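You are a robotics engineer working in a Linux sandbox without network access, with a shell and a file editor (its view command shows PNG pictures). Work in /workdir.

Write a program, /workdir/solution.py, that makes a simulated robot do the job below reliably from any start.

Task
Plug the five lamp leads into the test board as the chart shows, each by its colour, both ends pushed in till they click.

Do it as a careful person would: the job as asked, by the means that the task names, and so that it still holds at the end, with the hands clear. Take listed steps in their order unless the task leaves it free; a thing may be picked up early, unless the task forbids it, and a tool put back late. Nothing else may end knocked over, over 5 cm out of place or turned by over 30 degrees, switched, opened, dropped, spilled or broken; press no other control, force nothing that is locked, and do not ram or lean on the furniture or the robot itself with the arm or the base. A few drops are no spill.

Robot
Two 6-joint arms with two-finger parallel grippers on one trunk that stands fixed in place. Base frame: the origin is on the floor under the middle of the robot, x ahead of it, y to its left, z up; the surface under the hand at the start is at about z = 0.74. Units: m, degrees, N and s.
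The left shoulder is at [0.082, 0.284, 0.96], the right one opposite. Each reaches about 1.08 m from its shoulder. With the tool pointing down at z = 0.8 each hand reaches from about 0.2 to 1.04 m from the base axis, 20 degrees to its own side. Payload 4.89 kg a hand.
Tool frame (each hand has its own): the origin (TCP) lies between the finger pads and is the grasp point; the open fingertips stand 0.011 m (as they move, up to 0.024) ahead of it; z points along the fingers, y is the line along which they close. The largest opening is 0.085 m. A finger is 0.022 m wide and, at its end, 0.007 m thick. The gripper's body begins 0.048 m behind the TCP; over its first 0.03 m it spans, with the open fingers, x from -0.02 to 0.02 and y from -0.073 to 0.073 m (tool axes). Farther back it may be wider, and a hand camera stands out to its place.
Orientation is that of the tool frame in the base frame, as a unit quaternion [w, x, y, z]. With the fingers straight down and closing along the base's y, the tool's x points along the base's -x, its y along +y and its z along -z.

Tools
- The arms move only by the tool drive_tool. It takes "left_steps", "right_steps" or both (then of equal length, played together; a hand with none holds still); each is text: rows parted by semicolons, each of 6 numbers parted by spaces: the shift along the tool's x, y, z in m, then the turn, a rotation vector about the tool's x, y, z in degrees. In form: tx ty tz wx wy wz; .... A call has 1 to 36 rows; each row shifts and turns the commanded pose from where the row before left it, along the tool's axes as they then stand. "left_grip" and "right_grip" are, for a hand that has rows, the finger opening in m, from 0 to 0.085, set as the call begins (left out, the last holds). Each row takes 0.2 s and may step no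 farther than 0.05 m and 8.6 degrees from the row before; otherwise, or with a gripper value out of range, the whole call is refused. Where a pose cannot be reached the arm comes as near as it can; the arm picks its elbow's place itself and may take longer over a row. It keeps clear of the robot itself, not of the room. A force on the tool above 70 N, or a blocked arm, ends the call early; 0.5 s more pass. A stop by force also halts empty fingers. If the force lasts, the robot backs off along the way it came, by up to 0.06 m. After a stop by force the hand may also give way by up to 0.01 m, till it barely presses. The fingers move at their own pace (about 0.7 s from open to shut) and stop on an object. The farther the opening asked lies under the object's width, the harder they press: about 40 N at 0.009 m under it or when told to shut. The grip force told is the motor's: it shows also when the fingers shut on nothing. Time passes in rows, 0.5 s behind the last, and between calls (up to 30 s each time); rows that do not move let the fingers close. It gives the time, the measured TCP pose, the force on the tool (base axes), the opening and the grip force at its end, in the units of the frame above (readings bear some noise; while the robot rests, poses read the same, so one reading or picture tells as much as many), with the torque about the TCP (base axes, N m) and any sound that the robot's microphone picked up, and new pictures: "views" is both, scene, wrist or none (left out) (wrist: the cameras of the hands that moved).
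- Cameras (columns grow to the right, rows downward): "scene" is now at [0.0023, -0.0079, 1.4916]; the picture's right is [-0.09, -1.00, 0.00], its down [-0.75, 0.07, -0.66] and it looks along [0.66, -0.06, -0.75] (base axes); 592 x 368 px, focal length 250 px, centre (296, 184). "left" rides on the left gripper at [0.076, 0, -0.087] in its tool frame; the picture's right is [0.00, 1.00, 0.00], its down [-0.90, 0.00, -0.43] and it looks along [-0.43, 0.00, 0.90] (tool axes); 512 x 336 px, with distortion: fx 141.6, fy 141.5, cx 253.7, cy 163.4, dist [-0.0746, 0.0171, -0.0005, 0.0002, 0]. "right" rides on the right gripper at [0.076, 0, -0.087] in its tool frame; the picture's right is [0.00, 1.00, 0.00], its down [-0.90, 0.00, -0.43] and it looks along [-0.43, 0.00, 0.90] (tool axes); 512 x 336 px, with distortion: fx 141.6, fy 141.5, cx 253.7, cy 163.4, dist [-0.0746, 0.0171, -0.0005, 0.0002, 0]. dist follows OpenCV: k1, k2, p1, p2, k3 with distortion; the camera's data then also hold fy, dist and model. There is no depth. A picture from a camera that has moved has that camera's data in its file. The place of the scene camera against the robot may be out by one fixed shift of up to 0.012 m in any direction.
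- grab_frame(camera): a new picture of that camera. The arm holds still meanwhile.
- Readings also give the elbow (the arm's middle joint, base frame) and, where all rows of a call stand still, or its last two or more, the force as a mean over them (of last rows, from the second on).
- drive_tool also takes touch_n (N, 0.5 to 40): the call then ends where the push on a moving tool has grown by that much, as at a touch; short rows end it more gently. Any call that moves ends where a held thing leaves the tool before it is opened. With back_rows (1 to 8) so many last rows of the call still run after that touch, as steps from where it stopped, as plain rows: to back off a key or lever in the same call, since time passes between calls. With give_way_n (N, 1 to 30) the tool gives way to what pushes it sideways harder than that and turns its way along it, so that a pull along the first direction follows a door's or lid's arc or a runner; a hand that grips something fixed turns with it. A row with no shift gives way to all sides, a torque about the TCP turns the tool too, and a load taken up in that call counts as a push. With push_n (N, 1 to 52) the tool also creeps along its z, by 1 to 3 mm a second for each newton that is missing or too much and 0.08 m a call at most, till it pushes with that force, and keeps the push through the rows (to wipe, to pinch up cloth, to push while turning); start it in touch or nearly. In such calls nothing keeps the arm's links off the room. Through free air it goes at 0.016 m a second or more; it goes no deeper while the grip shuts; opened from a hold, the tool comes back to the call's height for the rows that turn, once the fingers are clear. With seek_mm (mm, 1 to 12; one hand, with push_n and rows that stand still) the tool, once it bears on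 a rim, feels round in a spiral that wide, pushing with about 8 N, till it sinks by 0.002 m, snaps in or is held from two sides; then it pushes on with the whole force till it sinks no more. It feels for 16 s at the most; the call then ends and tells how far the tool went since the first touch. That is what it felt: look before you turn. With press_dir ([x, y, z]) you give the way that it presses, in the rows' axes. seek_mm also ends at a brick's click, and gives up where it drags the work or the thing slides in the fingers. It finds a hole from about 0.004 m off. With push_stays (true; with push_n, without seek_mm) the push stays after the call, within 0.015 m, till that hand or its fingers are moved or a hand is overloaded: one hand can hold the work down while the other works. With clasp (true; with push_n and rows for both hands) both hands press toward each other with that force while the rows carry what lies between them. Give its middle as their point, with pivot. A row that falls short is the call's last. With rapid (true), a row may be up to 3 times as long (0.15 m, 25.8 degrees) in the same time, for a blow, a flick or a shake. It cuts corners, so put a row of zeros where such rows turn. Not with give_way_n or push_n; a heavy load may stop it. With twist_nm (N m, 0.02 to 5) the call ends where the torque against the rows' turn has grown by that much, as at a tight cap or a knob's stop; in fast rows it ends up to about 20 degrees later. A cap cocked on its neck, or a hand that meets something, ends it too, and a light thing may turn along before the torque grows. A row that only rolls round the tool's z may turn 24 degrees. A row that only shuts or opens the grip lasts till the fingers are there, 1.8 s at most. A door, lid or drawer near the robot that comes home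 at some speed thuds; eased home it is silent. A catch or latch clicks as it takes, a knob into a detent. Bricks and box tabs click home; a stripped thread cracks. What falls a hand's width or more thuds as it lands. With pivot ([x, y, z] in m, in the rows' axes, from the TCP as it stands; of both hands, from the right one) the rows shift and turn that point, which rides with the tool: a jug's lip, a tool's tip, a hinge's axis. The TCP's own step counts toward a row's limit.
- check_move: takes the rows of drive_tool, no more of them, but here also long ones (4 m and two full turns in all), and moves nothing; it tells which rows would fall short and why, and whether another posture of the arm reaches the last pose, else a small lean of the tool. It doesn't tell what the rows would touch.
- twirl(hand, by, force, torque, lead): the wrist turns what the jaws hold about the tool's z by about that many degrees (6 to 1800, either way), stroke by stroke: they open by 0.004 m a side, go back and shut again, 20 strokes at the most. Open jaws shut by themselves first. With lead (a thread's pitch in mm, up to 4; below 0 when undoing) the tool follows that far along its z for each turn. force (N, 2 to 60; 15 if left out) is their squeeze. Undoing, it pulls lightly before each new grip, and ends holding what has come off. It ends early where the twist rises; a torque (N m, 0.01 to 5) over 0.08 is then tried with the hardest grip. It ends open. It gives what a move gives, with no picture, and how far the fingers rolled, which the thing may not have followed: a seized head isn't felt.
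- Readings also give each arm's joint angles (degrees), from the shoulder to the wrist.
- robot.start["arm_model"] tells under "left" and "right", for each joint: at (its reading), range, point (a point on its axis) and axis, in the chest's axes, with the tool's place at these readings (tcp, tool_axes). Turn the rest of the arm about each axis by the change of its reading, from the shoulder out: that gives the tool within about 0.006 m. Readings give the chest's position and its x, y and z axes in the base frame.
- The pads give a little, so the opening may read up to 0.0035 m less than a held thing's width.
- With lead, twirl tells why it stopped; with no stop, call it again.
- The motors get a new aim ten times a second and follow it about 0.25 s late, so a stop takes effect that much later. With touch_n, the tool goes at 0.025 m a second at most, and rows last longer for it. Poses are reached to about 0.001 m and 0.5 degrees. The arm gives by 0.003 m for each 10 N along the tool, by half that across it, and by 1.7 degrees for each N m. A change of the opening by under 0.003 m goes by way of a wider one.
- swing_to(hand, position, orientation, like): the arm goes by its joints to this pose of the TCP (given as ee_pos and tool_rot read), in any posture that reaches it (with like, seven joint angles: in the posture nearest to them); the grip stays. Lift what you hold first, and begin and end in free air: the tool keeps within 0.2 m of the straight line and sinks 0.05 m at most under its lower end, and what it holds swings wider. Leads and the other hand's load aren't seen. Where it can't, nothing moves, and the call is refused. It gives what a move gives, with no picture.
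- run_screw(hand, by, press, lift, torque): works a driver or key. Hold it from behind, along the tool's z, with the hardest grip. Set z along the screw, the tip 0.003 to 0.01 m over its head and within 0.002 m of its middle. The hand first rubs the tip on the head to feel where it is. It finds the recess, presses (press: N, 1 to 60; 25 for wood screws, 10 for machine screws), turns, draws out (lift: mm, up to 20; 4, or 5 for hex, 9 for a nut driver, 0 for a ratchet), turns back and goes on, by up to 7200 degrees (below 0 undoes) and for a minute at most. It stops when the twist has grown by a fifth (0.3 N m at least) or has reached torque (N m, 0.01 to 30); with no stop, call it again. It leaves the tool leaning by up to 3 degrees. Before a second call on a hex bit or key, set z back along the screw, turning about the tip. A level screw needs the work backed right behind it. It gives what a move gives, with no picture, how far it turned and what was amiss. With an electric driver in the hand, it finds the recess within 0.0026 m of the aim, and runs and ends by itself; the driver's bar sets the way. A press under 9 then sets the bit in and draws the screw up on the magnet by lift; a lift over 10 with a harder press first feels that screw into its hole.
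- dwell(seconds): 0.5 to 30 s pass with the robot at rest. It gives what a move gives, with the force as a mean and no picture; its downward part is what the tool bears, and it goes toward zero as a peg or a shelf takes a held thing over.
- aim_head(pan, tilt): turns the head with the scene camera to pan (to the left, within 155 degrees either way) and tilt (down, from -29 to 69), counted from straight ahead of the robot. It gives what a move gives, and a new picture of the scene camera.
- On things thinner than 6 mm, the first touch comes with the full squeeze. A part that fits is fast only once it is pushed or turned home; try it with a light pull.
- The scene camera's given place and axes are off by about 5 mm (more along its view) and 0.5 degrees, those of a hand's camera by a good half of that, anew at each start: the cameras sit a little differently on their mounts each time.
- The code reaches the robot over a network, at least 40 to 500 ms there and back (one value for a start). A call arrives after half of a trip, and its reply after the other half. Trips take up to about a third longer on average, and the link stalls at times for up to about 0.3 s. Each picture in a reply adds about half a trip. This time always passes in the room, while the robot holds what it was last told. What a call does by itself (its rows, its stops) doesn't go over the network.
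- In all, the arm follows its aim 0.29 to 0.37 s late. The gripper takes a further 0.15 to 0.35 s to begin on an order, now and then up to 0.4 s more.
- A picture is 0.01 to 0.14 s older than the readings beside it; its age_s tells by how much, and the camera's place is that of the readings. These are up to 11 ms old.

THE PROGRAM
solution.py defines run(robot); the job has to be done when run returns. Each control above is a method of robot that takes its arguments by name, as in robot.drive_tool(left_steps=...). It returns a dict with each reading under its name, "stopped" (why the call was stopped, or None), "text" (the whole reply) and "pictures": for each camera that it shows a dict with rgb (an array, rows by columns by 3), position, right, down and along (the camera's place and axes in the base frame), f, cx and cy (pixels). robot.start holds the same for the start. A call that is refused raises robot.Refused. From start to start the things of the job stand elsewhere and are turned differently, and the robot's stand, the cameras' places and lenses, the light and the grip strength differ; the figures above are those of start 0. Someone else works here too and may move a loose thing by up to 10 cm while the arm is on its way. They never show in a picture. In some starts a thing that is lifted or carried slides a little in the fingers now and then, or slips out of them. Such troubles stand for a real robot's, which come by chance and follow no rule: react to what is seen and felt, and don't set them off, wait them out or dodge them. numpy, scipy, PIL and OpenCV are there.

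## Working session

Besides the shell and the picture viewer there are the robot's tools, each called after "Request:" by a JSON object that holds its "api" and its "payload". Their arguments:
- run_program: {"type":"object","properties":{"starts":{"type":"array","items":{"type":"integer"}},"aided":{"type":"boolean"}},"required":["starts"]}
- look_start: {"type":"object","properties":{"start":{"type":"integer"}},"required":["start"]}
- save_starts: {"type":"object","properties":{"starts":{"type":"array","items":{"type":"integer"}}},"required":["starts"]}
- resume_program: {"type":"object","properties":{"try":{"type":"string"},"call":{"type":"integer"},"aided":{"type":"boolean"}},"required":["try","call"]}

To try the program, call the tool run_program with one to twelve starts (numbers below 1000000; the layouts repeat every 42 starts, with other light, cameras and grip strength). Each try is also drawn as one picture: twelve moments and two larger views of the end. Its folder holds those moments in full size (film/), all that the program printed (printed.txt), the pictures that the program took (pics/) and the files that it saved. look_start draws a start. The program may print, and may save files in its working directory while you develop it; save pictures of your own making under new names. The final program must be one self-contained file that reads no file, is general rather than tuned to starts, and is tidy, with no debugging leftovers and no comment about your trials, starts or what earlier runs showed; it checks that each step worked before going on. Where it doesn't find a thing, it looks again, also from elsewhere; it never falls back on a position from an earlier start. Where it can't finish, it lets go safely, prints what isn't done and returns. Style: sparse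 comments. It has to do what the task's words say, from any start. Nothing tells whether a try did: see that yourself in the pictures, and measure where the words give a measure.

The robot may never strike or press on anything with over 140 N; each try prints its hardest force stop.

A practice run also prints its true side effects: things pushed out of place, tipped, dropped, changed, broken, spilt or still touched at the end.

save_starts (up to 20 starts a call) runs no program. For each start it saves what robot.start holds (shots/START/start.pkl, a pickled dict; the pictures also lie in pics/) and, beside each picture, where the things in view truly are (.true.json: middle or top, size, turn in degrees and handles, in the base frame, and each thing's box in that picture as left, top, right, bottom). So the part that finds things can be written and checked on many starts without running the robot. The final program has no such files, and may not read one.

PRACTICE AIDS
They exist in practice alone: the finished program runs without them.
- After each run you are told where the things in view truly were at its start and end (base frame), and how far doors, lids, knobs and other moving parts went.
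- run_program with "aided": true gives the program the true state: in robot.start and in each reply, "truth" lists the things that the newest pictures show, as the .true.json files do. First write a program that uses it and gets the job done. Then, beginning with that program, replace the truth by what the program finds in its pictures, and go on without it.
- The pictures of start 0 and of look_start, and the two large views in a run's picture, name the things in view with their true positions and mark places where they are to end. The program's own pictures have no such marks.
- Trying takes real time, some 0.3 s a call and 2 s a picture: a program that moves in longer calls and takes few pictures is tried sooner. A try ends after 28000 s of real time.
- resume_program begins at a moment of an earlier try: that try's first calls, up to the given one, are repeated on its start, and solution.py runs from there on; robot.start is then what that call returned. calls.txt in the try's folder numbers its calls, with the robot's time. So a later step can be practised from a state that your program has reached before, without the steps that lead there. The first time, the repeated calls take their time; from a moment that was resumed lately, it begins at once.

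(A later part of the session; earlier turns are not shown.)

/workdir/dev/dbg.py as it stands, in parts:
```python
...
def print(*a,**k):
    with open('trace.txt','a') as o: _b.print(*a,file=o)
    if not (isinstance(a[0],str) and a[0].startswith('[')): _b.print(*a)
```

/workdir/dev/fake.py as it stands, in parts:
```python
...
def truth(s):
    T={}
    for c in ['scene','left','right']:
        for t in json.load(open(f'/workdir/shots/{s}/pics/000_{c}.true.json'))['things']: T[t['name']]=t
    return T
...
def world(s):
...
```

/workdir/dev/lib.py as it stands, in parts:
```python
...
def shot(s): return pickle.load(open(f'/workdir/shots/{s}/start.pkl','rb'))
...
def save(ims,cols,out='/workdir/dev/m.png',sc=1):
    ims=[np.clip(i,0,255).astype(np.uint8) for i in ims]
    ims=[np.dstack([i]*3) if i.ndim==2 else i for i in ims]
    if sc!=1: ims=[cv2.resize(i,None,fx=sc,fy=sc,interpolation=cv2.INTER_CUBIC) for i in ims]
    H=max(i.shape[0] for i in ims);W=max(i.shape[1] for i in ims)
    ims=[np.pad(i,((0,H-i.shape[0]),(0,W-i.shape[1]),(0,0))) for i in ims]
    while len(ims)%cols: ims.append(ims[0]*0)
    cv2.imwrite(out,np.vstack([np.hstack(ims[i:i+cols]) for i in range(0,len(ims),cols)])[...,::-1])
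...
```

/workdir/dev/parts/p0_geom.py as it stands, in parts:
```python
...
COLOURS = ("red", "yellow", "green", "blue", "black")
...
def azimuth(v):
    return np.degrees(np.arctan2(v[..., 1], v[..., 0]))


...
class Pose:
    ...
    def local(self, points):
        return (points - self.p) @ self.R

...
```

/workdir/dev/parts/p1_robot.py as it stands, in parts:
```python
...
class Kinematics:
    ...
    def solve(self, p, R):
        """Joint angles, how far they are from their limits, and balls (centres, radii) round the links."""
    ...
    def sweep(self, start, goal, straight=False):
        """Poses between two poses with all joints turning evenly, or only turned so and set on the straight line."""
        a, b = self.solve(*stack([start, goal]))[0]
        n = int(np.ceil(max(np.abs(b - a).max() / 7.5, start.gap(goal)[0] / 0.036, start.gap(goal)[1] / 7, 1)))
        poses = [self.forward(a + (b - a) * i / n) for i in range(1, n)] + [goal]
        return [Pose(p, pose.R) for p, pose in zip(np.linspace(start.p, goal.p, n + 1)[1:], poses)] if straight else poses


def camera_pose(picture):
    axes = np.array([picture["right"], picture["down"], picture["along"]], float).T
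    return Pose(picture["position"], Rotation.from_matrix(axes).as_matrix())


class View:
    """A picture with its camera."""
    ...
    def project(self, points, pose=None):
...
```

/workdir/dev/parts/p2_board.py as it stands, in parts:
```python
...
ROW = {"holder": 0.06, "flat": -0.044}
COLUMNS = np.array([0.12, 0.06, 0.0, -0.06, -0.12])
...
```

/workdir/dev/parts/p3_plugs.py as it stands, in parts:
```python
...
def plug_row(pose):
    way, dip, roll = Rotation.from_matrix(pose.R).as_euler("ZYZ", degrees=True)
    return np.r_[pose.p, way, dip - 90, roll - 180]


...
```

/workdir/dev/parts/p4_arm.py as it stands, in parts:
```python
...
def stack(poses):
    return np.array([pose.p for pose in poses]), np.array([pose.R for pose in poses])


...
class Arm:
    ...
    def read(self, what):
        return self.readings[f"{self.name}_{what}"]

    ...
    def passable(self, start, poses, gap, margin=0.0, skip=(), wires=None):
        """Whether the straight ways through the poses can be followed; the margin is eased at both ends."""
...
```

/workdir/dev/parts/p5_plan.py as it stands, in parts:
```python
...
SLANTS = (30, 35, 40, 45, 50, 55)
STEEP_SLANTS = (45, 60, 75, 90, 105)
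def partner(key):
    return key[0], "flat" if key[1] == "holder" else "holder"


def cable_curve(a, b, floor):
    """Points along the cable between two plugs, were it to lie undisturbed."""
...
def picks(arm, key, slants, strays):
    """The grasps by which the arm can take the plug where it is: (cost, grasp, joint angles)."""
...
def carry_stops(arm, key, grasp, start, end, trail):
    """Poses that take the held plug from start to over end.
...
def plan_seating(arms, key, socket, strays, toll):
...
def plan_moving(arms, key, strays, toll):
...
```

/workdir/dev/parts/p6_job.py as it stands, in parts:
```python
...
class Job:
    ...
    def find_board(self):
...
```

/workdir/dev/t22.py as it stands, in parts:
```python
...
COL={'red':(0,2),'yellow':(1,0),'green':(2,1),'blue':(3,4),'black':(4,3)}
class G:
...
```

```bash
cd /workdir/dev; cat parts/p2_board.py parts/p3_plugs.py
```

```text
# ---------------------------------------------------------------- board and chart

TABLE_Z = 0.74
BOARD_HALF = np.array([0.10, 0.16])
BOARD_HEIGHT = 0.04
ROW = {"holder": 0.06, "flat": -0.044}
COLUMNS = np.array([0.12, 0.06, 0.0, -0.06, -0.12])
SOCKETS = np.array([[ROW[kind], v, 0.0] for kind in ("holder", "flat") for v in COLUMNS])


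def plane(pose, us, vs):
    u, v = np.meshgrid(us, vs, indexing="ij")
    return pose @ np.stack([u, v, 0 * u], -1)


def bezel(kind, u, v):
    """Signed distance from the outline of a socket's dark surround."""
    if kind == "holder":
        return np.hypot(u, v) - 0.015
    return np.maximum(np.abs(u) - 0.01, np.abs(v) - 0.015)


def board_print(u, v):
    """How dark the board's top is expected to be, from 0 to 1."""
    dark = 0.0
    for column in COLUMNS:
        w = v - column
        for kind in ROW:
            dark = np.maximum(dark, bezel(kind, u - ROW[kind], w) < 0)
        dark = np.maximum(dark, 0.6 * ((np.abs(u + 0.080) < 0.013) & (np.abs(w) < 0.007)))
        dark = np.maximum(dark, 0.6 * ((np.abs(u - 0.031) < 0.008) & (np.abs(w) < 0.018)))
    return np.maximum(dark, 0.3 * ((np.abs(u - 0.002) < 0.005) & (np.abs(v) < 0.095)))


def find_board(view):
    """Rough pose of the board's top, and how well it matches."""
    res = 0.004
    xs, ys = np.arange(0.25, 1.2, res), np.arange(-0.6, 0.6, res)
    grey = view.sample(view.rgb.mean(2), plane(Pose([0, 0, TABLE_Z + BOARD_HEIGHT], np.eye(3)), xs, ys))
    du, dv = np.meshgrid(np.arange(-28, 29) * res, np.arange(-42, 43) * res, indexing="ij")
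    best = (-1.0, None)
    for yaw in np.arange(-40, 40.1, 1.5):
        c, s = np.cos(np.radians(yaw)), np.sin(np.radians(yaw))
        model = cv2.GaussianBlur(1 - board_print(c * du + s * dv, c * dv - s * du).astype(np.float32), (0, 0), 1.0)
        match = cv2.matchTemplate(grey, model, cv2.TM_CCOEFF_NORMED)
        i, j = np.unravel_index(np.argmax(match), match.shape)
        if match[i, j] > best[0]:
            best = (match[i, j], Pose([xs[i + 28], ys[j + 42], TABLE_Z + BOARD_HEIGHT], turn(UP, yaw)))
    return best[1], best[0]


def see_sockets(view, board, reach):
    """Pixels of the sockets that the view shows in full, by socket number."""
    res, half = 0.0005, 38
    n = half + int(reach / res)
    steps = np.arange(-n, n + 1) * res
    u, v = np.meshgrid(steps[n - half:n + half + 1], steps[n - half:n + half + 1], indexing="ij")
    grey, found = view.rgb.mean(2), {}
    for k, centre in enumerate(SOCKETS):
        edge = bezel("holder" if k < 5 else "flat", u, v)
        at = Pose(board @ centre, board.R)
        points = plane(at, steps, steps)
        model = np.tanh(edge / 0.001).astype(np.float32)
        ring = ((edge > -0.004) & (edge < 0.0035)).astype(np.float32)
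        match = np.nan_to_num(cv2.matchTemplate(view.sample(grey, points, cv2.INTER_CUBIC), model, cv2.TM_CCOEFF_NORMED, mask=ring),
                              nan=0, posinf=0, neginf=0)
        i, j = np.unravel_index(np.argmax(match), match.shape)
        if match[i, j] < 0.85 or min(i, j) == 0 or max(i, j) == len(match) - 1:
            continue
        if view.sample(view.free, points[i:i + 2 * half, j:j + 2 * half]).min() < 0.5:
            continue
        peak = [0.5 * (m[0] - m[2]) / (m[0] - 2 * m[1] + m[2]) for m in (match[i - 1:i + 2, j], match[i, j - 1:j + 2])]
        found[k] = view.project(at @ [(i + peak[0] + half - n) * res, (j + peak[1] + half - n) * res, 0])
    return found


def calibrate(views, mounts, board):
    """Fits the board's pose and the hand cameras' mounts to the sockets seen in views[hand]; tells the miss in pixels."""
    x = np.r_[board.p, azimuth(board.R[:, 0]), np.zeros(12)]
    unpack = lambda x: (Pose(x[:3], turn(UP, x[3])), {"left": mounts["left"].nudged(x[4:10]), "right": mounts["right"].nudged(x[10:])})
    for reach in (0.022, 0.008, 0.003):
        seen, (board, fitted) = [], unpack(x)
        for hand in HANDS:
            for view in views[hand]:
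                view.pose = view.tool @ fitted[hand]
                found = see_sockets(view, board, reach)
                if found:
                    seen.append((hand, view, SOCKETS[list(found)], np.array(list(found.values()))))

        def errors(x):
            board, fitted = unpack(x)
            misses = [(view.project(board @ points, view.tool @ fitted[hand]) - pixels).ravel() for hand, view, points, pixels in seen]
            return np.concatenate(misses + [x[4:] * np.tile([20, 20, 20, 10, 10, 10], 2)])

        fit = least_squares(errors, x, loss="soft_l1", f_scale=0.3, x_scale="jac")
        x = fit.x
    enough = all(sum(len(points) > 3 for name, _, points, _ in seen if name == hand) >= 3 for hand in HANDS)
    return *unpack(x), np.median(np.abs(fit.fun)) if enough else np.inf


CHART_SIZE = np.array([0.297, 0.42])
CHART_LEAN = 28.0
CHART_COLUMNS = 0.0745 * np.array([2.0, 1.0, 0.0, -1.0, -2.0])
CHART_ROW = {"holder": 0.205, "flat": 0.091}


def chart_pose(x):
    """The sheet's frame: origin in the middle of its foot, x up the sheet, y to the left."""
    return Pose([x[0], x[1], TABLE_Z], turn(UP, x[2]) @ turn(Y, CHART_LEAN - 90))


def chart_print(u, v):
    dark = 0.3 * ((np.abs(u - 0.018) < 0.005) | (np.abs(u - 0.274) < 0.007)) * (np.abs(v) < 0.18)
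    dark = np.maximum(dark, 0.15 * (np.abs(u - 0.15) < 0.035) * (np.abs(v) < 0.15))
    for column in CHART_COLUMNS:
        w = np.abs(v - column)
        dark = np.maximum(dark, np.hypot(u - CHART_ROW["holder"], w) < 0.0155)
        for row, height, width, ink in ((0.236, 0.009, 0.023, 0.55), (CHART_ROW["flat"], 0.004, 0.017, 0.8), (0.055, 0.015, 0.008, 0.6)):
            dark = np.maximum(dark, ink * ((np.abs(u - row) < height) & (w < width)))
    return dark


def find_chart(views, seeds):
    """The chart's place (x, y, turn) and how well it matches."""
    u, v = np.meshgrid(np.arange(0.002, 0.295, 0.002), np.arange(-0.2, 0.201, 0.002), indexing="ij")
    model = ndi.gaussian_filter(chart_print(u, v), 2.0)[3::6, 4::6].ravel()
    sheet = np.stack([u, v, 0 * u], -1)[3::6, 4::6].reshape(-1, 3) @ turn(Y, CHART_LEAN - 90).T
    blurs = [0.003 * view.f[0] / norm(chart_pose(seeds.mean(0)).p - view.pose.p) for view in views]
    inks = [-cv2.GaussianBlur(view.rgb.min(2), (0, 0), blur) for view, blur in zip(views, blurs)]

    def score(xs):
        points = sheet @ turn(UP, -xs[:, 2]) + np.c_[xs[:, :2], np.full(len(xs), TABLE_Z)][:, None]
        total = 0
        for view, ink in zip(views, inks):
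            a, w = view.sample(ink, points), view.sample(view.free, points) + 1e-6
            a, b = [k - (k * w).sum(1, keepdims=True) / w.sum(1, keepdims=True) for k in (a, model)]
            total += (a * b * w).sum(1) / np.sqrt((a * a * w).sum(1) * (b * b * w).sum(1) + 1e-9) * np.sqrt(w.mean(1))
        return total / len(views)

    return climb(score, seeds, np.array([0.008, 0.008, 3.0]), 10, tries=160)


def read_chart(view, chart):
    """For each colour, the column of its round socket and of its flat port; None if the picture leaves doubt."""
    clues, columns = Clues(view), {}
    for kind, half in (("holder", 0.008), ("flat", 0.0025)):
        fit = np.zeros((5, 5))
        for j, column in enumerate(CHART_COLUMNS):
            points = plane(chart, CHART_ROW[kind] + np.arange(-0.012, 0.0121, 0.001), column + np.arange(-0.009, 0.0091, 0.003))
            for i, colour in enumerate(COLOURS):
                rows = view.sample(clues.paint[colour] * view.free, points).mean(1)
                fit[i, j] = ndi.uniform_filter1d(rows, int(2 * half / 0.001), mode="constant").max()
        fit[COLOURS.index("black")] *= 1 - np.delete(fit, COLOURS.index("black"), 0).max(0)
        chosen = linear_sum_assignment(-fit)
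        if fit[chosen].min() < 0.3:
            return None
        columns.update({(colour, kind): j for colour, j in zip(COLOURS, chosen[1])})
    return columns


class Ground:
    """Where the table is bare, from a picture with the arms out of the way."""

    STEP = 0.005

    def __init__(self, view, board):
        self.origin = board @ Pose([-0.4, -0.8, -BOARD_HEIGHT], np.eye(3))
        us, vs = np.arange(0, 0.8, self.STEP), np.arange(0, 1.6, self.STEP)
        points = plane(self.origin, us, vs)
        rgb, (u, v, _) = view.sample(view.rgb, points) + 1, board.local(points).transpose(2, 0, 1)
        grey = rgb.mean(2)
        tint = cv2.GaussianBlur(rgb / grey[..., None], (0, 0), 0.8)
        sample = (np.abs(u + BOARD_HALF[0] + 0.05) < 0.025) & (np.abs(v) < BOARD_HALF[1])
        like = (norm(tint - np.median(tint[sample], 0)) < 0.09) & (np.abs(np.log(grey / np.median(grey[sample]))) < 0.5)
        labels = ndi.label(ndi.binary_opening(ndi.binary_closing(like, iterations=3), iterations=3))[0]
        table = ndi.binary_fill_holes((labels == np.bincount(labels[sample]).argmax()) | (np.abs(u) < 0.15) & (np.abs(v) < 0.2))
        bare = like & (np.abs(np.log(grey / ndi.median_filter(grey, 13))) < 0.15)
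        edge = np.clip(1 - ndi.distance_transform_edt(table) * self.STEP / 0.06, 0, 1)
        self.map = ndi.gaussian_filter(1.0 - bare, 0.018 / self.STEP) + 3 * edge

    def clutter(self, points):
        """0 on open table, about 0.2 among cables, over 1 near the table's edge."""
        return ndi.map_coordinates(self.map, np.moveaxis(self.origin.local(points)[..., :2], -1, 0) / self.STEP, order=1, cval=4.0)


# ---------------------------------------------------------------- plugs
# A plug's frame: origin in the middle of its body, z toward its nose, y across its wider side.

PLUG_HALF = {"holder": np.array([0.0095, 0.0095, 0.012]), "flat": np.array([0.0075, 0.011, 0.012])}
NOSE = {"holder": 0.012, "flat": 0.010}
BOOT = 0.021
HUE = {"red": 2.0, "yellow": 47.0, "green": 158.0, "blue": 220.0}
PAINT, WHITE, METAL, RUBBER, WIRE = range(5)
CUE_WEIGHTS = np.array([0.245, 0.122, 0.082, 0.163, 0.49, 0.245])
CUE_NEEDED = {"holder": np.array([0.7, 0, 0, 0.4, 0, 0]), "flat": np.array([0.4, 0, 0, 0.5, 0, 0])}
CUE_CHANCE = np.array([0.1, 0.1, 0.1, 0.5, 0.0, 0.9])


class Shape:
    """Sample points on the faces and edges of a plug."""

    def __init__(self, kind, nose):
        self.half, self.faces, self.edges = PLUG_HALF[kind] * [0.95, 0.95, 0.99], [], []
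        ring = lambda radius, n: radius * heading(np.arange(n) * 360 / n)
        oblong = lambda x, y: np.array([[x, y, 0], [-x, y, 0], [-x, -y, 0], [x, -y, 0]])
        if kind == "holder":
            self.add(ring(0.0101, 10), -0.012, 0.012, PAINT, 4, ends=(True, True))
            if nose:
                self.add(ring(0.0068, 8), 0.012, 0.023, METAL, 2, rims=(False, True), strength=0.6)
        else:
            body = oblong(*PLUG_HALF[kind][:2])
            self.add(body, -0.012, -0.0095, WHITE, 1, ends=(True, False))
            self.add(body, -0.0095, -0.0055, PAINT, 1, rims=(False, False))
            self.add(body, -0.0055, 0.012, WHITE, 3, ends=(False, True))
            if nose:
                self.add(oblong(0.003, 0.0073), 0.012, 0.022, METAL, 2, rims=(False, True), strength=0.7)
        self.add(ring(0.003, 6), -BOOT, -0.012, RUBBER, 2, taper=1.5, rims=(False, False))
        self.add(ring(0.0012, 4), -0.034, -BOOT - 0.002, WIRE, 3, rims=(False, False), strength=0.0)
        self.faces = [np.array(column) for column in zip(*self.faces)]
        self.edges = [np.array(column) for column in zip(*self.edges)]

    def add(self, outline, z0, z1, stuff, count, taper=1.0, ends=(False, False), rims=(True, True), strength=1.0):
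        at = lambda q, t: q * (1 + (taper - 1) * t) + UP * (z0 + t * (z1 - z0))
        following = np.roll(outline, -1, 0)
        normals = unit(np.cross(following - outline, UP))
        for k, (a, b, normal) in enumerate(zip(outline, following, normals)):
            width = norm(b - a)
            across = (np.arange(int(width / 0.007) + 1) + 0.5) / (int(width / 0.007) + 1)
            for t in (np.arange(count) + 0.5) / count:
                self.faces += [(at(a + s * (b - a), t), normal, width * (z1 - z0) / count / len(across), stuff) for s in across]
                if strength:
                    self.edges.append((at(a, t), UP, normal, normals[k - 1], len(outline) == 4, strength * (z1 - z0) / count, stuff))
            for t, s in itertools.product((0, 1), across):
                q, cap = a + s * (b - a), UP * (2 * t - 1)
                if rims[t]:
                    real = ends[t] or stuff == METAL
                    crease = stuff == WHITE or stuff == METAL and len(outline) == 4 or stuff == PAINT and t == 1
                    self.edges.append((at(q, t), unit(b - a), normal, cap if real else normal, crease, strength * width / len(across), stuff))
                if ends[t]:
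                    self.faces.append((at(0.8 * q, t), cap, 0.25 * width * norm(q) / len(across), stuff))

    def hidden(self, points, eye):
        """For each place of the eye, which of the points lie behind the plug's body."""
        out, ends = np.zeros((len(eye), len(points)), bool), np.abs(points[:, 2]) > 0.0121
        first, last = 0.0, 1.0
        for half, q, e in zip(self.half, points[ends].T, eye.T):
            way = 1 / (e[:, None] - q + 1e-9)
            a, b = (-half - q) * way, (half - q) * way
            first, last = np.maximum(first, np.minimum(a, b)), np.minimum(last, np.maximum(a, b))
        out[:, ends] = first < last
        return out


SHAPES = {(kind, nose): Shape(kind, nose) for kind in PLUG_HALF for nose in (False, True)}


class Clues:
    """What each pixel of a view suggests: a lead's colour, black, white, an edge."""

    def __init__(self, view):
        self.view, rgb = view, view.rgb + 1
        grey = rgb.mean(2)
        plain = (np.ptp(rgb, axis=2) < 0.2 * grey) & (grey > np.percentile(grey[view.free > 0], 40))
        rgb = rgb / np.median(rgb[plain] / grey[plain, None], 0).astype(np.float32)
        hue, saturation, value = cv2.split(cv2.cvtColor(rgb, cv2.COLOR_RGB2HSV))
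        ground = np.where(view.free > 0, grey, np.median(grey[plain]))[::4, ::4]
        ground = cv2.resize(cv2.blur(ndi.percentile_filter(ground, 60, 15), (5, 5)), grey.shape[::-1]) + 5
        strong = np.clip((saturation - 0.12) / 0.35, 0, 1) * np.clip((value * saturation - 6) / 12, 0, 1)
        self.paint = {colour: strong * np.exp(-(wrap(hue - h) / (13 if colour == "yellow" else 20)) ** 2) for colour, h in HUE.items()}
        self.dark = self.paint["black"] = np.clip((0.75 - value / ground) / 0.3, 0, 1) * (1 - strong)
        self.white = np.clip((grey / ground - 0.9) / 0.3, -1, 1) * (1 - strong) - strong
        self.layers = {colour: np.dstack([paint, self.white, self.dark, view.free]).astype(np.float32) for colour, paint in self.paint.items()}
        soft = cv2.GaussianBlur(np.sqrt(rgb), (0, 0), 0.6)
        gx, gy = (cv2.Scharr(soft, cv2.CV_32F, *d, scale=1 / 32) for d in ((1, 0), (0, 1)))
        xx, yy, xy = (gx * gx).mean(2), (gy * gy).mean(2), (gx * gy).mean(2)
        power = xx + yy + 1e-6
        scale = np.sqrt(power * (cv2.dilate(power, np.ones((3, 3))) + 0.0004 * ground))
        self.edge = np.dstack([(xx - yy) / scale, 2 * xy / scale, view.free]).astype(np.float32)

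    def cues(self, key, p, R, nose=True):
        """For each pose, how well the picture agrees with each feature of the plug, and how much of that is in view."""
        shape, view, layers = SHAPES[key[1], nose], self.view, self.layers[key[0]]
        eye = ((view.pose.p - p)[:, None] @ R)[:, 0]
        turned = R.transpose(0, 2, 1)
        pixels = lambda points: view.project(points @ turned + p[:, None]).astype(np.float32)
        read = lambda image, uv: cv2.remap(image, uv, None, cv2.INTER_LINEAR, borderValue=0).transpose(2, 0, 1)
        found = []

        def note(values, weights, full):
            total = weights.sum(1)
            found.append(((values * weights).sum(1) / (total + 1e-12), np.minimum(total / (full + 1e-12), 1)))

        points, normals, areas, stuff = shape.faces
        paint, white, dark, free = read(layers, pixels(points))
        shown = np.clip(unit(eye) @ normals.T - 0.15, 0, 1) * areas * ~shape.hidden(points, eye)
        w = shown * (free > 0.9)
        note(paint, w * (stuff == PAINT), 0.6 * (shown * (stuff == PAINT)).sum(1))
        note(dark, w * (stuff == RUBBER), 1.5e-5)
        note(paint, w * (stuff == WIRE), 8e-6)
        if key[1] == "flat":
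            note((1 + white) / 2, w * (stuff == WHITE), 0.6 * (shown * (stuff == WHITE)).sum(1))
        else:
            note(1 - np.maximum(paint, white), w * (stuff == METAL), 4e-5)

        points, tangents, one, other, crease, lengths, stuff = shape.edges
        uv = pixels(points)
        along = pixels(points + 0.001 * tangents) - uv
        tx, ty = unit(along).transpose(2, 0, 1)
        a, b, free = read(self.edge, uv)
        one, other = (eye @ n.T > (n * points).sum(1) for n in (one, other))
        shown = norm(along) * lengths * ~shape.hidden(points, eye) * ((one ^ other) | (one & other & crease))
        w = shown * (free > 0.9)
        note(a * (ty * ty - tx * tx) - b * 2 * tx * ty, w, 0.6 * shown.sum(1))
        outward = np.stack([-ty, tx], -1)
        outward *= np.sign(((uv - pixels(points * UP * 0.9)) * outward).sum(-1))[..., None]
        around = read(layers, uv + 2.5 * outward.astype(np.float32))
        note(1 - around[0], w * (one ^ other) * (stuff != METAL), 0.3 * shown.sum(1))
        return np.array(found).transpose(1, 2, 0)

    def score(self, key, p, R):
        values, seen = self.cues(key, p, R)
        lacking = np.maximum(CUE_NEEDED[key[1]] - values, 0)
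        return (seen * (CUE_WEIGHTS * (values - CUE_CHANCE) - 0.5 * lacking)).sum(1)

    def likeness(self, key, p, R, nose=True):
        """A score for a plug in the hand or in its socket, where shade and the light board spoil some cues."""
        values, seen = self.cues(key, p, R, nose)
        return (seen * (values - CUE_CHANCE)) @ (CUE_WEIGHTS * [1, 1, 1, 0, 1, 0])


def plug_poses(x):
    """Rows of place, azimuth, dip and roll as places and axes."""
    return x[:, :3], Rotation.from_euler("ZYZ", np.c_[x[:, 3], x[:, 4] + 90, x[:, 5] + 180], degrees=True).as_matrix()


def plug_row(pose):
    way, dip, roll = Rotation.from_matrix(pose.R).as_euler("ZYZ", degrees=True)
    return np.r_[pose.p, way, dip - 90, roll - 180]


def plug_corners(kind):
    nose = (0.005, 0.005) if kind == "holder" else (0.003, 0.007)
    body = 0.0095 * heading(np.arange(0, 360, 45))[:, :2] if kind == "holder" else grid((-0.0075, 0.0075), (-0.011, 0.011))
    return np.r_[[(*q, z) for q in body for z in (-0.012, 0.012)], grid((-nose[0], nose[0]), (-nose[1], nose[1]), [0.012 + NOSE[kind]])]


def plug_seeds(clues, key, room, centre, reach, lifts=(0.0,)):
    """Rows for plug_poses at the spots within reach of the centre that have the lead's colour or the plug's white."""
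    view, rows = clues.view, []
    blur = 0.004 * view.f[0] / max(norm(centre - view.pose.p), 0.12)
    cues = [(clues.paint[key[0]], 0.0075 * (key[1] == "flat"))] + [(clues.white, 0.0)] * (key[1] == "flat")
    for (cue, ahead), lift in itertools.product(cues, lifts):
        strength = cv2.GaussianBlur(cue * view.free, (0, 0), blur) - cv2.GaussianBlur(cue * view.free, (0, 0), 4 * blur)
        v, u = np.nonzero((strength > 0.06) & (view.free > 0))
        if not len(u):
            continue
        pixels = np.c_[u, v][np.argsort(-strength[v, u])]
        spots, high = (view.hits(pixels, z + lift + 0.013) for z in (room.table, room.table + BOARD_HEIGHT))
        on_board = (np.abs(room.board.local(high)[:, :2]) < BOARD_HALF).all(1)
        spots[on_board] = high[on_board]
        printed = (key[0] == "black" or cue is clues.white) * on_board * (board_print(*room.board.local(high).T[:2]) > 0)
        spots = spots[(norm(level(spots - centre)) < reach) & ~printed & (room.distance(spots[None] + 0.02 * UP, plugs=False)[0] > -0.01)]
        spots = spots[np.sort(np.unique(np.round(spots[:, :2] / 0.007), axis=0, return_index=True)[1])[:120]]
        for way, (dip, roll) in itertools.product(range(0, 360, 24), ((0, 0), (30, 0) if key[1] == "holder" else (0, 90))):
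            p = spots + ahead * heading(way) - UP * (0.0055 if dip == roll == 0 else 0.0)
            rows.append(np.c_[p, np.tile([way, dip, roll], (len(p), 1))])
    return np.concatenate([np.zeros((0, 6))] + rows)


def fit_plug(clues, key, room, seeds, spread=1.0, rounds=14):
    """The plug's pose that suits all the views best, and the score of each view."""
    if not len(seeds):
        return None, np.zeros(len(clues))
    corners = plug_corners(key[1])

    def score(x):
        p, R = plug_poses(x)
        seen = np.mean([c.score(key, p, R) for c in clues], 0)
        points = corners @ R.transpose(0, 2, 1) + p[:, None]
        air = np.minimum(points[..., 2] - room.table, box_distance(room.board.local(points) + UP * BOARD_HEIGHT, (*BOARD_HALF, BOARD_HEIGHT))).min(1)
        askew = np.tanh(np.abs(x[:, 4]) / 8) + np.tanh(np.abs((x[:, 5] + 45) % 90 - 45) / 8) * (key[1] == "flat")
        return seen - 30 * np.maximum(-air - 0.0005, 0) - 0.06 * np.tanh(np.maximum(air - 0.0005, 0) / 0.006) - 0.025 * askew - 3 * np.maximum(air, 0) * (len(clues) == 1)

    x, _ = climb(score, seeds, spread * np.array([0.004, 0.004, 0.003, 12, 10, 12 * (key[1] == "flat")]), rounds)
    p, R = plug_poses(x[None])
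    return Pose(p[0], R[0]), np.array([c.score(key, p, R)[0] for c in clues])


def stray_cables(clues, key, pose, room):
    """Points of other leads' cables that lie on the table round a plug."""
    steps = np.arange(-0.04, 0.0401, 0.002)
    points = plane(Pose([*pose.p[:2], room.table + 0.003], np.eye(3)), steps, steps)
    found = np.zeros(points.shape[:2], bool)
    for colour in set(COLOURS) - {key[0]}:
        found |= np.min([c.view.sample(c.paint[colour] * c.view.free, points) for c in clues], 0) > (0.8 if colour == "black" else 0.5)
    own = box_distance(pose.local(points) * [0.3, 1, 1], (*PLUG_HALF[key[1]][:2], 0.024)) < 0.001
    return points[found & ~own]
```

```bash
cd /workdir/dev; cat rec.py dbg.py st.py why.py t22.py tl.py vv.py
```

```text
import pickle, time as _time
class Rec:
    """dev only: logs replies"""
    def __init__(s,robot):
        s._r=robot; s.start=robot.start; s.Refused=robot.Refused; s._last=dict(robot.start); s._n=0; s.tag=''; s.truth={t['name']:t for t in robot.start.get('truth') or []}
        pickle.dump({k:v for k,v in robot.start.items() if k!='pictures'},open('start.pkl','wb'))
    def __getattr__(s,name):
        f=getattr(s._r,name)
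        def call(**kw):
            r=f(**kw); s._n+=1
            s._last.update({k:v for k,v in r.items() if k!='pictures'})
            if r.get('truth'): s.truth.update({t['name']:t for t in r['truth']})
            for c,p in (r.get('pictures') or {}).items():
                pickle.dump(dict(pic=p,last=dict(s._last),truth=r.get('truth'),cam=c,tag=s.tag),open('v%03d_%s.pkl'%(s._n,c),'wb'))
            with open('log.txt','a') as o:
                h='left' if 'left_steps' in kw else 'right' if 'right_steps' in kw else None
                o.write('%d %s %s '%(s._n,s.tag,name)+str({k:v for k,v in kw.items() if not k.endswith('steps')}))
                if h: o.write(' %s rows %d t %s %s F %s gap %s/%s J %s %s %s'%(h,kw[h+'_steps'].count(';')+1,r['t'],r[h+'_ee_pos'],r[h+'_force'],r[h+'_finger_gap'],r[h+'_grip_force'],r[h+'_joint angles'],r['stopped'] or '',r.get('heard','')))
                if 'short' in r.get('text',''): o.write(' TEXT '+r['text'][:300].replace('\n',' '))
                o.write('\n')
            return r
        return call
np.set_printoptions(precision=4,suppress=True,linewidth=200)
_run=run; _J=[None]; _t0=_time.time()
def TRACE(*a):
    j=_J[0]; r=j.robot
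    if a[0]=='plan':
        p=a[1]; g=p.grasp; P=j.room.plugs[p.key]; B=j.room.board
        t=r.truth.get(p.key[0]+{'holder':' holder plug','flat':' banded flat plug'}[p.key[1]])
        e=(P.local(np.array(t['centre']))-[0,0,NOSE[p.key[1]]/2])*1000 if t else np.zeros(3)
        r.tag='%s_%s'%p.key
        a=('PLAN',*p.key,'at',(P.p-B.p).round(3),plug_row(P)[3:].round(),'err',e.round(1),p.arm.name,'roll',g.roll,'slant',g.slant,'cam',g.camera,'c%.0f'%g.cost,'lean %.0f'%azimuth(-p.end.R[:,2]),'trail',p.trail,'SEAT' if p.seat else 'MOVE %s'%(p.end.p-B.p).round(2))
    a=[round(float(x),3) if isinstance(x,(float,np.floating)) else x[29:70] if isinstance(x,str) and x.startswith('stopped in') else x for x in a]
    print('[%d %.0f %.0f %.0f]'%(r._n,r._last['t'],_time.time()-_t0,_time.process_time()),*a,flush=True)
def _wrap(name,tag):
    f=getattr(Job,name)
    def g(self,*a,**k):
        old=self.robot.tag; self.robot.tag=tag(*a) if callable(tag) else tag
        try: return f(self,*a,**k)
        finally: self.robot.tag=old
    setattr(Job,name,g)
_wrap('find_board','cal'); _wrap('scene','scene'); _wrap('read_chart','chart'); _wrap('find_leads','survey'); _wrap('inspect','inspect'); _wrap('locate',lambda k:'locate_%s_%s'%k)
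_init=Job.__init__
def _i(self,robot): _init(self,robot); _J[0]=self
Job.__init__=_i
_fp=fit_plug
def fit_plug(clues,key,room,seeds,**k):
    P,s=_fp(clues,key,room,seeds,**k)
    if P is not None: open('fits.txt','a').write('%d %s %s n%d %s %s %s\n'%(_J[0].robot._n,_J[0].robot.tag,key,len(seeds),(P.p-room.board.p).round(4),plug_row(P)[3:].round(),s.round(2)))
    return P,s
_adv=Job.advance
def _a(self,c):
    r=self.room
    pickle.dump(dict(n=self.robot._n,board=(r.board.p,r.board.R),chart=(r.chart.p,r.chart.R),table=r.table,plugs={k:(v.p,v.R) for k,v in r.plugs.items()},seated=r.seated,wires=r.wires,columns=self.columns,shift=self.scene_shift,mounts=[(a.mount.p,a.mount.R) for a in self.arms]),open('state%03d.pkl'%self.robot._n,'wb'))
    return _adv(self,c)
Job.advance=_a
def run(robot):
    _run(Rec(robot)); print('real %.0f cpu %.0f'%(_time.time()-_t0,_time.process_time()))
import builtins as _b
def print(*a,**k):
    with open('trace.txt','a') as o: _b.print(*a,file=o)
    if not (isinstance(a[0],str) and a[0].startswith('[')): _b.print(*a)
from pv import *
def state(d,n):
    S=pickle.load(open(f'/workdir/runs/{d}/state{n:03d}.pkl','rb'))
    r=FR(); r.start=pickle.load(open(f'/workdir/runs/{d}/start.pkl','rb')); r.start['pictures']=shot(0)['pictures']
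    room=Room(); rd=dict(r.start)
    arms=[Arm(r,h,room,rd) for h in HANDS]
    for a,m in zip(arms,S['mounts']):
        rd[a.name+'_ee_pos']=[0.42,0.66*SIDE[a.name],1.1]; a.aim=a.pose; a.mount=Pose(*m)
    arms[0].other,arms[1].other=arms[::-1]
    room.board=Pose(*S['board']); room.chart=Pose(*S['chart']); room.table=S['table']; room.plugs={k:Pose(*v) for k,v in S['plugs'].items()}; room.seated=S['seated']; room.wires=S['wires']
    f=[f for f in sorted(glob.glob(f'/workdir/runs/{d}/v*_scene.pkl')) if int(f.split('/')[-1][1:4])>n][0]
    v=loadview(f); v.pose=v.pose.moved(S['shift']); room.ground=Ground(v,room.board)
    sock=lambda key: room.board @ [ROW[key[1]], COLUMNS[S['columns'][key]], PLUG_HALF[key[1]][2]]
    return room,arms,sock,S
def fixview(v,S):
    v.pose=v.tool@Pose(*S['mounts'][HANDS.index(v.hand)]) if v.hand!='scene' else v.pose.moved(S['shift'])
    return v
np.set_printoptions(precision=3,suppress=True,linewidth=200)
from st import *
import st,lib
def why(d,n,key,rel=None,row=None,fn='seat',verbose=3):
    room,arms,sock,S=state(d,n)
    if rel is not None:
        p,R=plug_poses(np.r_[room.board.p+rel,row][None]); room.plugs[key]=Pose(p[0],R[0]); room.wires[key[0]]=cable_curve(room.plugs[key],room.plugs[partner(key)],room.table)
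    g=lib.__dict__; fw=g['first_workable']
    def spy(key,options,start=None):
        print(len(options),'options'); cnt=collections.Counter()
        for i,(c,arm,grasp,end,trail,seat) in enumerate(sorted(options,key=lambda o:o[0])[:300]):
            stops=carry_stops(arm,key,grasp,start or room.plugs[key]@grasp.taken,end,trail)
            j,sp,_,_=arm.kinematics.solve(*stack(stops))
            if sp.min()<=2: r='reach %s'%np.flatnonzero(sp<=2)
            else:
                legs=[arm.kinematics.sweep(a,b,straight=True) for a,b in zip(stops,stops[1:])]
                r='ok' if arm.passable(stops[0],sum(legs,[]),grasp.width,0.008,[key,partner(key)]) else 'blocked %s'%[k for k,l in enumerate(legs) if not arm.passable(stops[k],l,grasp.width,0.0,[key,partner(key)])]
            cnt[arm.name,r]+=1
            if i<verbose: print(round(c,1),arm.name,grasp.slant,grasp.camera,trail,r); print(np.c_[stack(stops)[0],j,sp].round(2))
        print(cnt)
        return fw(key,options,start)
    g['first_workable']=spy
    t=time.time()
    r=plan_seating(arms,key,sock(key),np.zeros((0,3)),lambda a,g:0) if fn=='seat' else plan_moving(arms,key,np.zeros((0,3)),lambda a,g:0)
    g['first_workable']=fw
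    print(r and (r.arm.name,r.grasp.slant,r.grasp.camera,r.trail,azimuth(-r.end.R[:,2])))
if __name__=='__main__':
    why('014_start5',335,('yellow','holder'),[0.002,0.308,-0.021],[128,39,0],verbose=2)
    why('014_start5',632,('green','holder'),[-0.046,0.228,-0.026],[155,16,0],verbose=2)
    why('014_start5',385,('blue','flat'),verbose=1)
from st import *
COL={'red':(0,2),'yellow':(1,0),'green':(2,1),'blue':(3,4),'black':(4,3)}
class G:
    def __init__(s,room): s.room=room
    def clutter(s,p):
        l=s.room.board.local(p); w=s.room.wire_points(); w=w[w[:,2]<0.76]
        d=norm(level(p[...,None,:]-w)).min(-1) if len(w) else 1
        return 3*np.clip(1-np.minimum(l[...,0]+0.23,0.47-l[...,1])/0.06,0,1)+0.25*np.exp(-(d/0.025)**2)
for s in eval(sys.argv[1]):
    room,arms,T=world(s); arms=list(arms.values()); room.ground=G(room); out=[]
    for c in COLOURS:
        if (c,'flat') in room.plugs and (c,'holder') in room.plugs: room.wires[c]=cable_curve(room.plugs[c,'flat'],room.plugs[c,'holder'],0.74)
    sock=lambda key: room.board @ [ROW[key[1]], COLUMNS[COL[key[0]][key[1]=='flat']], 0.012]
    for c in ('blue','black','green','yellow','red'):
        f,h=(c,'flat'),(c,'holder')
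        if f not in room.plugs or h not in room.plugs: out.append(c+' unseen'); continue
        t=time.time(); no=np.zeros((0,3)); toll=lambda a,g:0
        p=plan_seating(arms,f,sock(f),no,toll)
        if not p:
            m=plan_moving(arms,f,no,toll) or plan_moving(arms,h,no,toll); r='move_'+m.key[1] if m else 'NONE'; trail=100*np.sign(sock(f)[1]-room.board.p[1]+0.01)
        else: r='%s%d/%d'%(p.arm.name[0],p.trail,len(p.legs)); trail=p.trail
        room.plugs[f]=Pose(sock(f),room.board.R@DOWN); room.seated.add(f); room.plugs[h]=lying(sock(f)+0.2*heading(trail+15),trail+25,0.74,20); room.wires[c]=cable_curve(room.plugs[f],room.plugs[h],0.74)
        q=plan_seating(arms,h,sock(h),no,toll)
        r+=' '+('%s%d c%d'%(q.arm.name[0],azimuth(-q.end.R[:,2]),q.grasp.camera) if q else 'NOH')
        room.plugs[h]=q.seat if q else Pose(sock(h),DOWN); room.seated.add(h); room.wires[c]=cable_curve(room.plugs[f],room.plugs[h],0.74)
        out.append('%s %s %.0fs'%(c[:3],r,time.time()-t))
    print(s,room.board.p[:2].round(2),' | '.join(out),flush=True)
import sys,glob,pickle,numpy as np
# timeline of true plug places near the board
for d in sys.argv[1:]:
    print('==',d); last={}
    for f in sorted(glob.glob(f'/workdir/runs/{d}/v*.pkl'),key=lambda f:int(f.split('/')[-1][1:].split('_')[0])):
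        r=pickle.load(open(f,'rb'))
        for t in r['truth'] or []:
            if 'plug' in t['name']:
                c=np.array(t['centre']); p=last.get(t['name'])
                if p is not None and 0.78<p[0][2]<0.795 and np.abs(c-p[0]).max()>0.0012:
                    print(t['name'],p[1],p[0],'->',f.split('/')[-1],r['tag'],c)
                last[t['name']]=(c,f.split('/')[-1])
from lib import *
# vv.py cols scale run:n,n,n run:n ...
ims=[]; sc=float(sys.argv[2])
for a in sys.argv[3:]:
    d,ns=a.split(':')
    for n in ns.split(','):
        v=loadview(glob.glob(f'/workdir/runs/{d}/v{int(n):03d}_*.pkl')[0]); im=v.rgb
        if v.hand=='scene':
            S=pickle.load(open(sorted(glob.glob(f'/workdir/runs/{d}/state*.pkl'))[0],'rb')); c=v.project(S['board'][0]).astype(int)
            im=cv2.resize(np.pad(im,((200,200),(200,200),(0,0)))[c[1]+200-75:c[1]+200+60,c[0]+200-88:c[0]+200+88],None,fx=2,fy=2,interpolation=cv2.INTER_CUBIC)
        else: im=im[:270,80:432]
        im=cv2.resize(np.clip(im,0,255).astype(np.uint8),None,fx=sc,fy=sc,interpolation=cv2.INTER_CUBIC); cv2.putText(im,d[4:]+' '+n+' '+v.rec['tag'],(4,16),0,0.5,(255,0,255),2); ims.append(im)
save(ims,int(sys.argv[1]))
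```

```bash
cd /workdir/dev; cat lib.py pv.py fake.py | head -120; cat > t23.py <<'E'
from st import *
import lib
exec(open('t22.py').read().split('for s in eval')[0].split('\n',1)[1])
s=int(sys.argv[1])
room,arms,T=world(s); arms=list(arms.values()); room.ground=G(room)
for c in COLOURS:
    room.wires[c]=cable_curve(room.plugs[c,'flat'],room.plugs[c,'holder'],0.74)
sock=lambda key: room.board @ [ROW[key[1]], COLUMNS[COL[key[0]][key[1]=='flat']], 0.012]
print(room.board.p,azimuth(room.board.R[:,0]))
for k,p in room.plugs.items(): print(k,room.board.local(p.p),plug_row(p)[3:])
no=np.zeros((0,3)); toll=lambda a,g:0
for key in (('yellow','flat'),('yellow','holder')):
  for a in arms:
    for sl in (SLANTS,STEEP_SLANTS):
        pk=picks(a,key,sl,no); print(key,a.name,sl,len(pk),[(round(c),g.slant,g.camera,g.roll) for c,g,_ in pk[:5]])
g=lib.__dict__; fw=g['first_workable']
def spy(key,options,start=None):
    print(len(options),'options'); cnt=collections.Counter()
    for i,(c,arm,grasp,end,trail,seat) in enumerate(sorted(options,key=lambda o:o[0])[:300]):
        stops=carry_stops(arm,key,grasp,start or room.plugs[key]@grasp.taken,end,trail)
        j,sp,_,_=arm.kinematics.solve(*stack(stops))
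        if sp.min()<=2: r='reach %s'%np.flatnonzero(sp<=2)
        else:
            legs=[arm.kinematics.sweep(a,b,straight=True) for a,b in zip(stops,stops[1:])]
            r='ok' if arm.passable(stops[0],sum(legs,[]),grasp.width,0.008,[key,partner(key)]) else 'blocked %s'%[k for k,l in enumerate(legs) if not arm.passable(stops[k],l,grasp.width,0.0,[key,partner(key)])]
        cnt[arm.name,r]+=1
        if i<1: print(round(c,1),arm.name,grasp.slant,grasp.camera,trail,r); print(np.c_[stack(stops)[0],j,sp].round(2))
    print(cnt)
    return fw(key,options,start)
g['first_workable']=spy
f=('yellow','flat')
print(plan_seating(arms,f,sock(f),no,toll)); print(plan_moving(arms,f,no,toll)); print(plan_moving(arms,partner(f),no,toll))
E
python t23.py 5; python t23.py 12
```

```text
import glob,pickle,sys,os,time
for _f in sorted(glob.glob('/workdir/dev/parts/p*.py')): exec(compile(open(_f).read(),_f,'exec'))
def shot(s): return pickle.load(open(f'/workdir/shots/{s}/start.pkl','rb'))
def qpose(l,h):
    q=l[h+'_tool_rot']; return Pose(l[h+'_ee_pos'],Rotation.from_quat([*q[1:],q[0]]).as_matrix())
def loadview(f,fix=None):
    r=pickle.load(open(f,'rb')); h=r['cam']
    if h=='scene': v=View(r['pic'],camera_pose(r['pic']))
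    else: v=View(r['pic'],camera_pose(r['pic']),qpose(r['last'],h),r['last'][h+'_finger_gap'])
    v.truth={t['name']:t for t in r['truth'] or []}; v.hand=h; v.rec=r
    return v
def save(ims,cols,out='/workdir/dev/m.png',sc=1):
    ims=[np.clip(i,0,255).astype(np.uint8) for i in ims]
    ims=[np.dstack([i]*3) if i.ndim==2 else i for i in ims]
    if sc!=1: ims=[cv2.resize(i,None,fx=sc,fy=sc,interpolation=cv2.INTER_CUBIC) for i in ims]
    H=max(i.shape[0] for i in ims);W=max(i.shape[1] for i in ims)
    ims=[np.pad(i,((0,H-i.shape[0]),(0,W-i.shape[1]),(0,0))) for i in ims]
    while len(ims)%cols: ims.append(ims[0]*0)
    cv2.imwrite(out,np.vstack([np.hstack(ims[i:i+cols]) for i in range(0,len(ims),cols)])[...,::-1])
def runviews(d,tag=None,fix=None):
    out=[]
    for f in sorted(glob.glob(f'/workdir/runs/{d}/v*.pkl')):
        if tag is None or pickle.load(open(f,'rb'))['tag'].startswith(tag):
            v=loadview(f,fix); v.tag=v.rec['tag']; v.file=f; out.append(v)
    return out
from fake import *
def overlay(v,key,P,n=32,sc=4,label=''):
    c=v.project(P.p); o=np.round(c)-n
    im=cv2.resize(cv2.getRectSubPix(v.rgb,(2*n+1,2*n+1),tuple(map(float,np.round(c)))),None,fx=sc,fy=sc,interpolation=cv2.INTER_CUBIC)
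    S=SHAPES[key[1],True]; pts,t,a,b,cr,L,st=S.edges; eye=P.local(v.pose.p)
    a,b=(n_@eye>(n_*pts).sum(1) for n_ in (a,b)); vis=((a^b)|(a&b&cr))&~S.hidden(pts,eye[None])[0]
    im=np.clip(im,0,255).astype(np.uint8)
    for q,tt in zip(pts[vis],t[vis]):
        u=[tuple(np.round(((v.project(P@(q+s*tt))-o+0.5)*sc-0.5)*8).astype(int)) for s in(-0.001,0.001)]
        cv2.line(im,*u,(255,0,255),1,cv2.LINE_AA,3)
    cv2.putText(im,label,(3,14),0,0.5,(0,255,255),1)
    return im
def calibrated(d):
    vs=runviews(d); b,_=find_board([v for v in vs if v.hand=='scene'][0])
    cal={h:[v for v in vs if v.hand==h and v.tag=='cal'] for h in HANDS}
    B,M,res=calibrate(cal,{h:cal[h][0].tool.inv()@cal[h][0].pose for h in HANDS},b)
    print(d,B.p.round(4),azimuth(B.R[:,0]).round(2),res)
    for v in vs:
        v.pose=v.tool@M[v.hand] if v.hand!='scene' else v.pose.moved(B.p-b.p)
    room=Room(); room.board=B; room.table=B.p[2]-0.04
    return vs,room
from lib import *
import json
def truth(s):
    T={}
    for c in ['scene','left','right']:
        for t in json.load(open(f'/workdir/shots/{s}/pics/000_{c}.true.json'))['things']: T[t['name']]=t
    return T
NAME={'holder':' holder plug','flat':' banded flat plug'}
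def tpose(T,key):
    t=T[key[0]+NAME[key[1]]]; z=heading(t['yaw']+90)*(1 if key[1]=='holder' else -1)
    return Pose(np.array(t['centre'])-z*NOSE[key[1]]/2,frame(z,UP))
class FR: pass
def world(s):
    r=FR(); r.start=shot(s); room=Room(); rd=dict(r.start)
    arms={h:Arm(r,h,room,rd) for h in HANDS}
    for h in HANDS: rd[h+'_ee_pos']=[0.42,0.66*SIDE[h],1.1]; arms[h].aim=arms[h].pose
    arms['left'].other,arms['right'].other=arms['right'],arms['left']
    T=truth(s)
    b,_=find_board(View(r.start['pictures']['scene'],camera_pose(r.start['pictures']['scene']))); room.board=Pose(b.p,np.eye(3))
    c=T.get('wiring chart')
    if c: yaw=c['yaw']+90; room.chart=chart_pose([*(np.array(c['centre'])-heading(yaw)*0.193/2)[:2],yaw])
    else: room.chart=chart_pose([b.p[0]+0.17,b.p[1],0])
    for col in COLOURS:
        for k in NAME:
            if col+NAME[k] in T: room.plugs[col,k]=tpose(T,(col,k))
    return room,arms,T
[0.786 0.04  0.78 ] 0.0
('red', 'holder') [ 0.175 -0.411 -0.03 ] [-3.  0.  0.]
('red', 'flat') [-0.114 -0.396 -0.033] [ 177.    0. -360.]
('yellow', 'holder') [ 0.232  0.182 -0.03 ] [11.  0.  0.]
('yellow', 'flat') [-0.052  0.128 -0.033] [-169.    0. -360.]
('green', 'holder') [ 0.107  0.269 -0.03 ] [3. 0. 0.]
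('green', 'flat') [-0.182  0.253 -0.032] [-177.    0.   -0.]
('blue', 'holder') [ 0.252 -0.413 -0.03 ] [-18.   0.   0.]
('blue', 'flat') [-0.023 -0.325 -0.033] [162.   0.   0.]
('black', 'holder') [ 0.164  0.218 -0.03 ] [-8.  0.  0.]
('black', 'flat') [-0.123  0.257 -0.033] [ 172.    0. -360.]
('yellow', 'flat') left (30, 35, 40, 45, 50, 55) 0 []
('yellow', 'flat') left (45, 60, 75, 90, 105) 0 []
('yellow', 'flat') right (30, 35, 40, 45, 50, 55) 0 []
('yellow', 'flat') right (45, 60, 75, 90, 105) 0 []
('yellow', 'holder') left (30, 35, 40, 45, 50, 55) 0 []
('yellow', 'holder') left (45, 60, 75, 90, 105) 0 []
('yellow', 'holder') right (30, 35, 40, 45, 50, 55) 0 []
('yellow', 'holder') right (45, 60, 75, 90, 105) 0 []
0 options
Counter()
None
0 options
Counter()
None
0 options
Counter()
None
[0.794 0.024 0.78 ] 0.0
('red', 'holder') [ 0.081 -0.393 -0.03 ] [-13.   0.   0.]
('red', 'flat') [-0.202 -0.327 -0.033] [167.   0.   0.]
('yellow', 'holder') [ 0.185  0.187 -0.03 ] [1. 0. 0.]
('yellow', 'flat') [-0.105  0.184 -0.033] [-179.    0. -360.]
('green', 'holder') [ 0.151  0.269 -0.03 ] [0. 0. 0.]
('green', 'flat') [-0.14   0.267 -0.033] [180.   0.   0.]
('blue', 'holder') [ 0.125 -0.224 -0.03 ] [-14.   0.   0.]
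('blue', 'flat') [-0.156 -0.153 -0.033] [166.   0.   0.]
('black', 'holder') [ 0.224  0.25  -0.03 ] [-11.   0.   0.]
('black', 'flat') [-0.061  0.304 -0.033] [169.   0.   0.]
('yellow', 'flat') left (30, 35, 40, 45, 50, 55) 0 []
('yellow', 'flat') left (45, 60, 75, 90, 105) 0 []
('yellow', 'flat') right (30, 35, 40, 45, 50, 55) 0 []
('yellow', 'flat') right (45, 60, 75, 90, 105) 0 []
('yellow', 'holder') left (30, 35, 40, 45, 50, 55) 0 []
('yellow', 'holder') left (45, 60, 75, 90, 105) 0 []
('yellow', 'holder') right (30, 35, 40, 45, 50, 55) 0 []
('yellow', 'holder') right (45, 60, 75, 90, 105) 0 []
0 options
Counter()
None
0 options
Counter()
None
0 options
Counter()
None
```

```bash
cd /workdir/dev; python - <<'E'
from fake import *
ims=[]
for s in (5,12):
    p=shot(s)['pictures']['scene']; v=View(p,camera_pose(p)); b,m=find_board(v); print(b.p,azimuth(b.R[:,0]),m)
    T=truth(s); print([ (k,t['centre'],t.get('yaw')) for k,t in T.items() if 'board' in k or 'yellow' in k])
    c=v.project(b.p).astype(int)
    ims.append(cv2.resize(v.rgb[c[1]-70:c[1]+70,c[0]-130:c[0]+130],None,fx=4,fy=4,interpolation=cv2.INTER_CUBIC))
save(ims,1)
E
```

```text
[0.786 0.04  0.78 ] 0.5 0.45821393
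[('yellow lamp lead', [0.876, 0.195, 0.744], None), ('yellow holder plug', [1.024, 0.223, 0.75], -79.0), ('yellow banded flat plug', [0.729, 0.167, 0.747], -79.0)]
[0.794 0.024 0.78 ] 0.5 0.61251575
[('yellow lamp lead', [0.834, 0.21, 0.744], None), ('yellow holder plug', [0.985, 0.211, 0.75], -89.0), ('yellow banded flat plug', [0.684, 0.208, 0.747], -89.0)]
```

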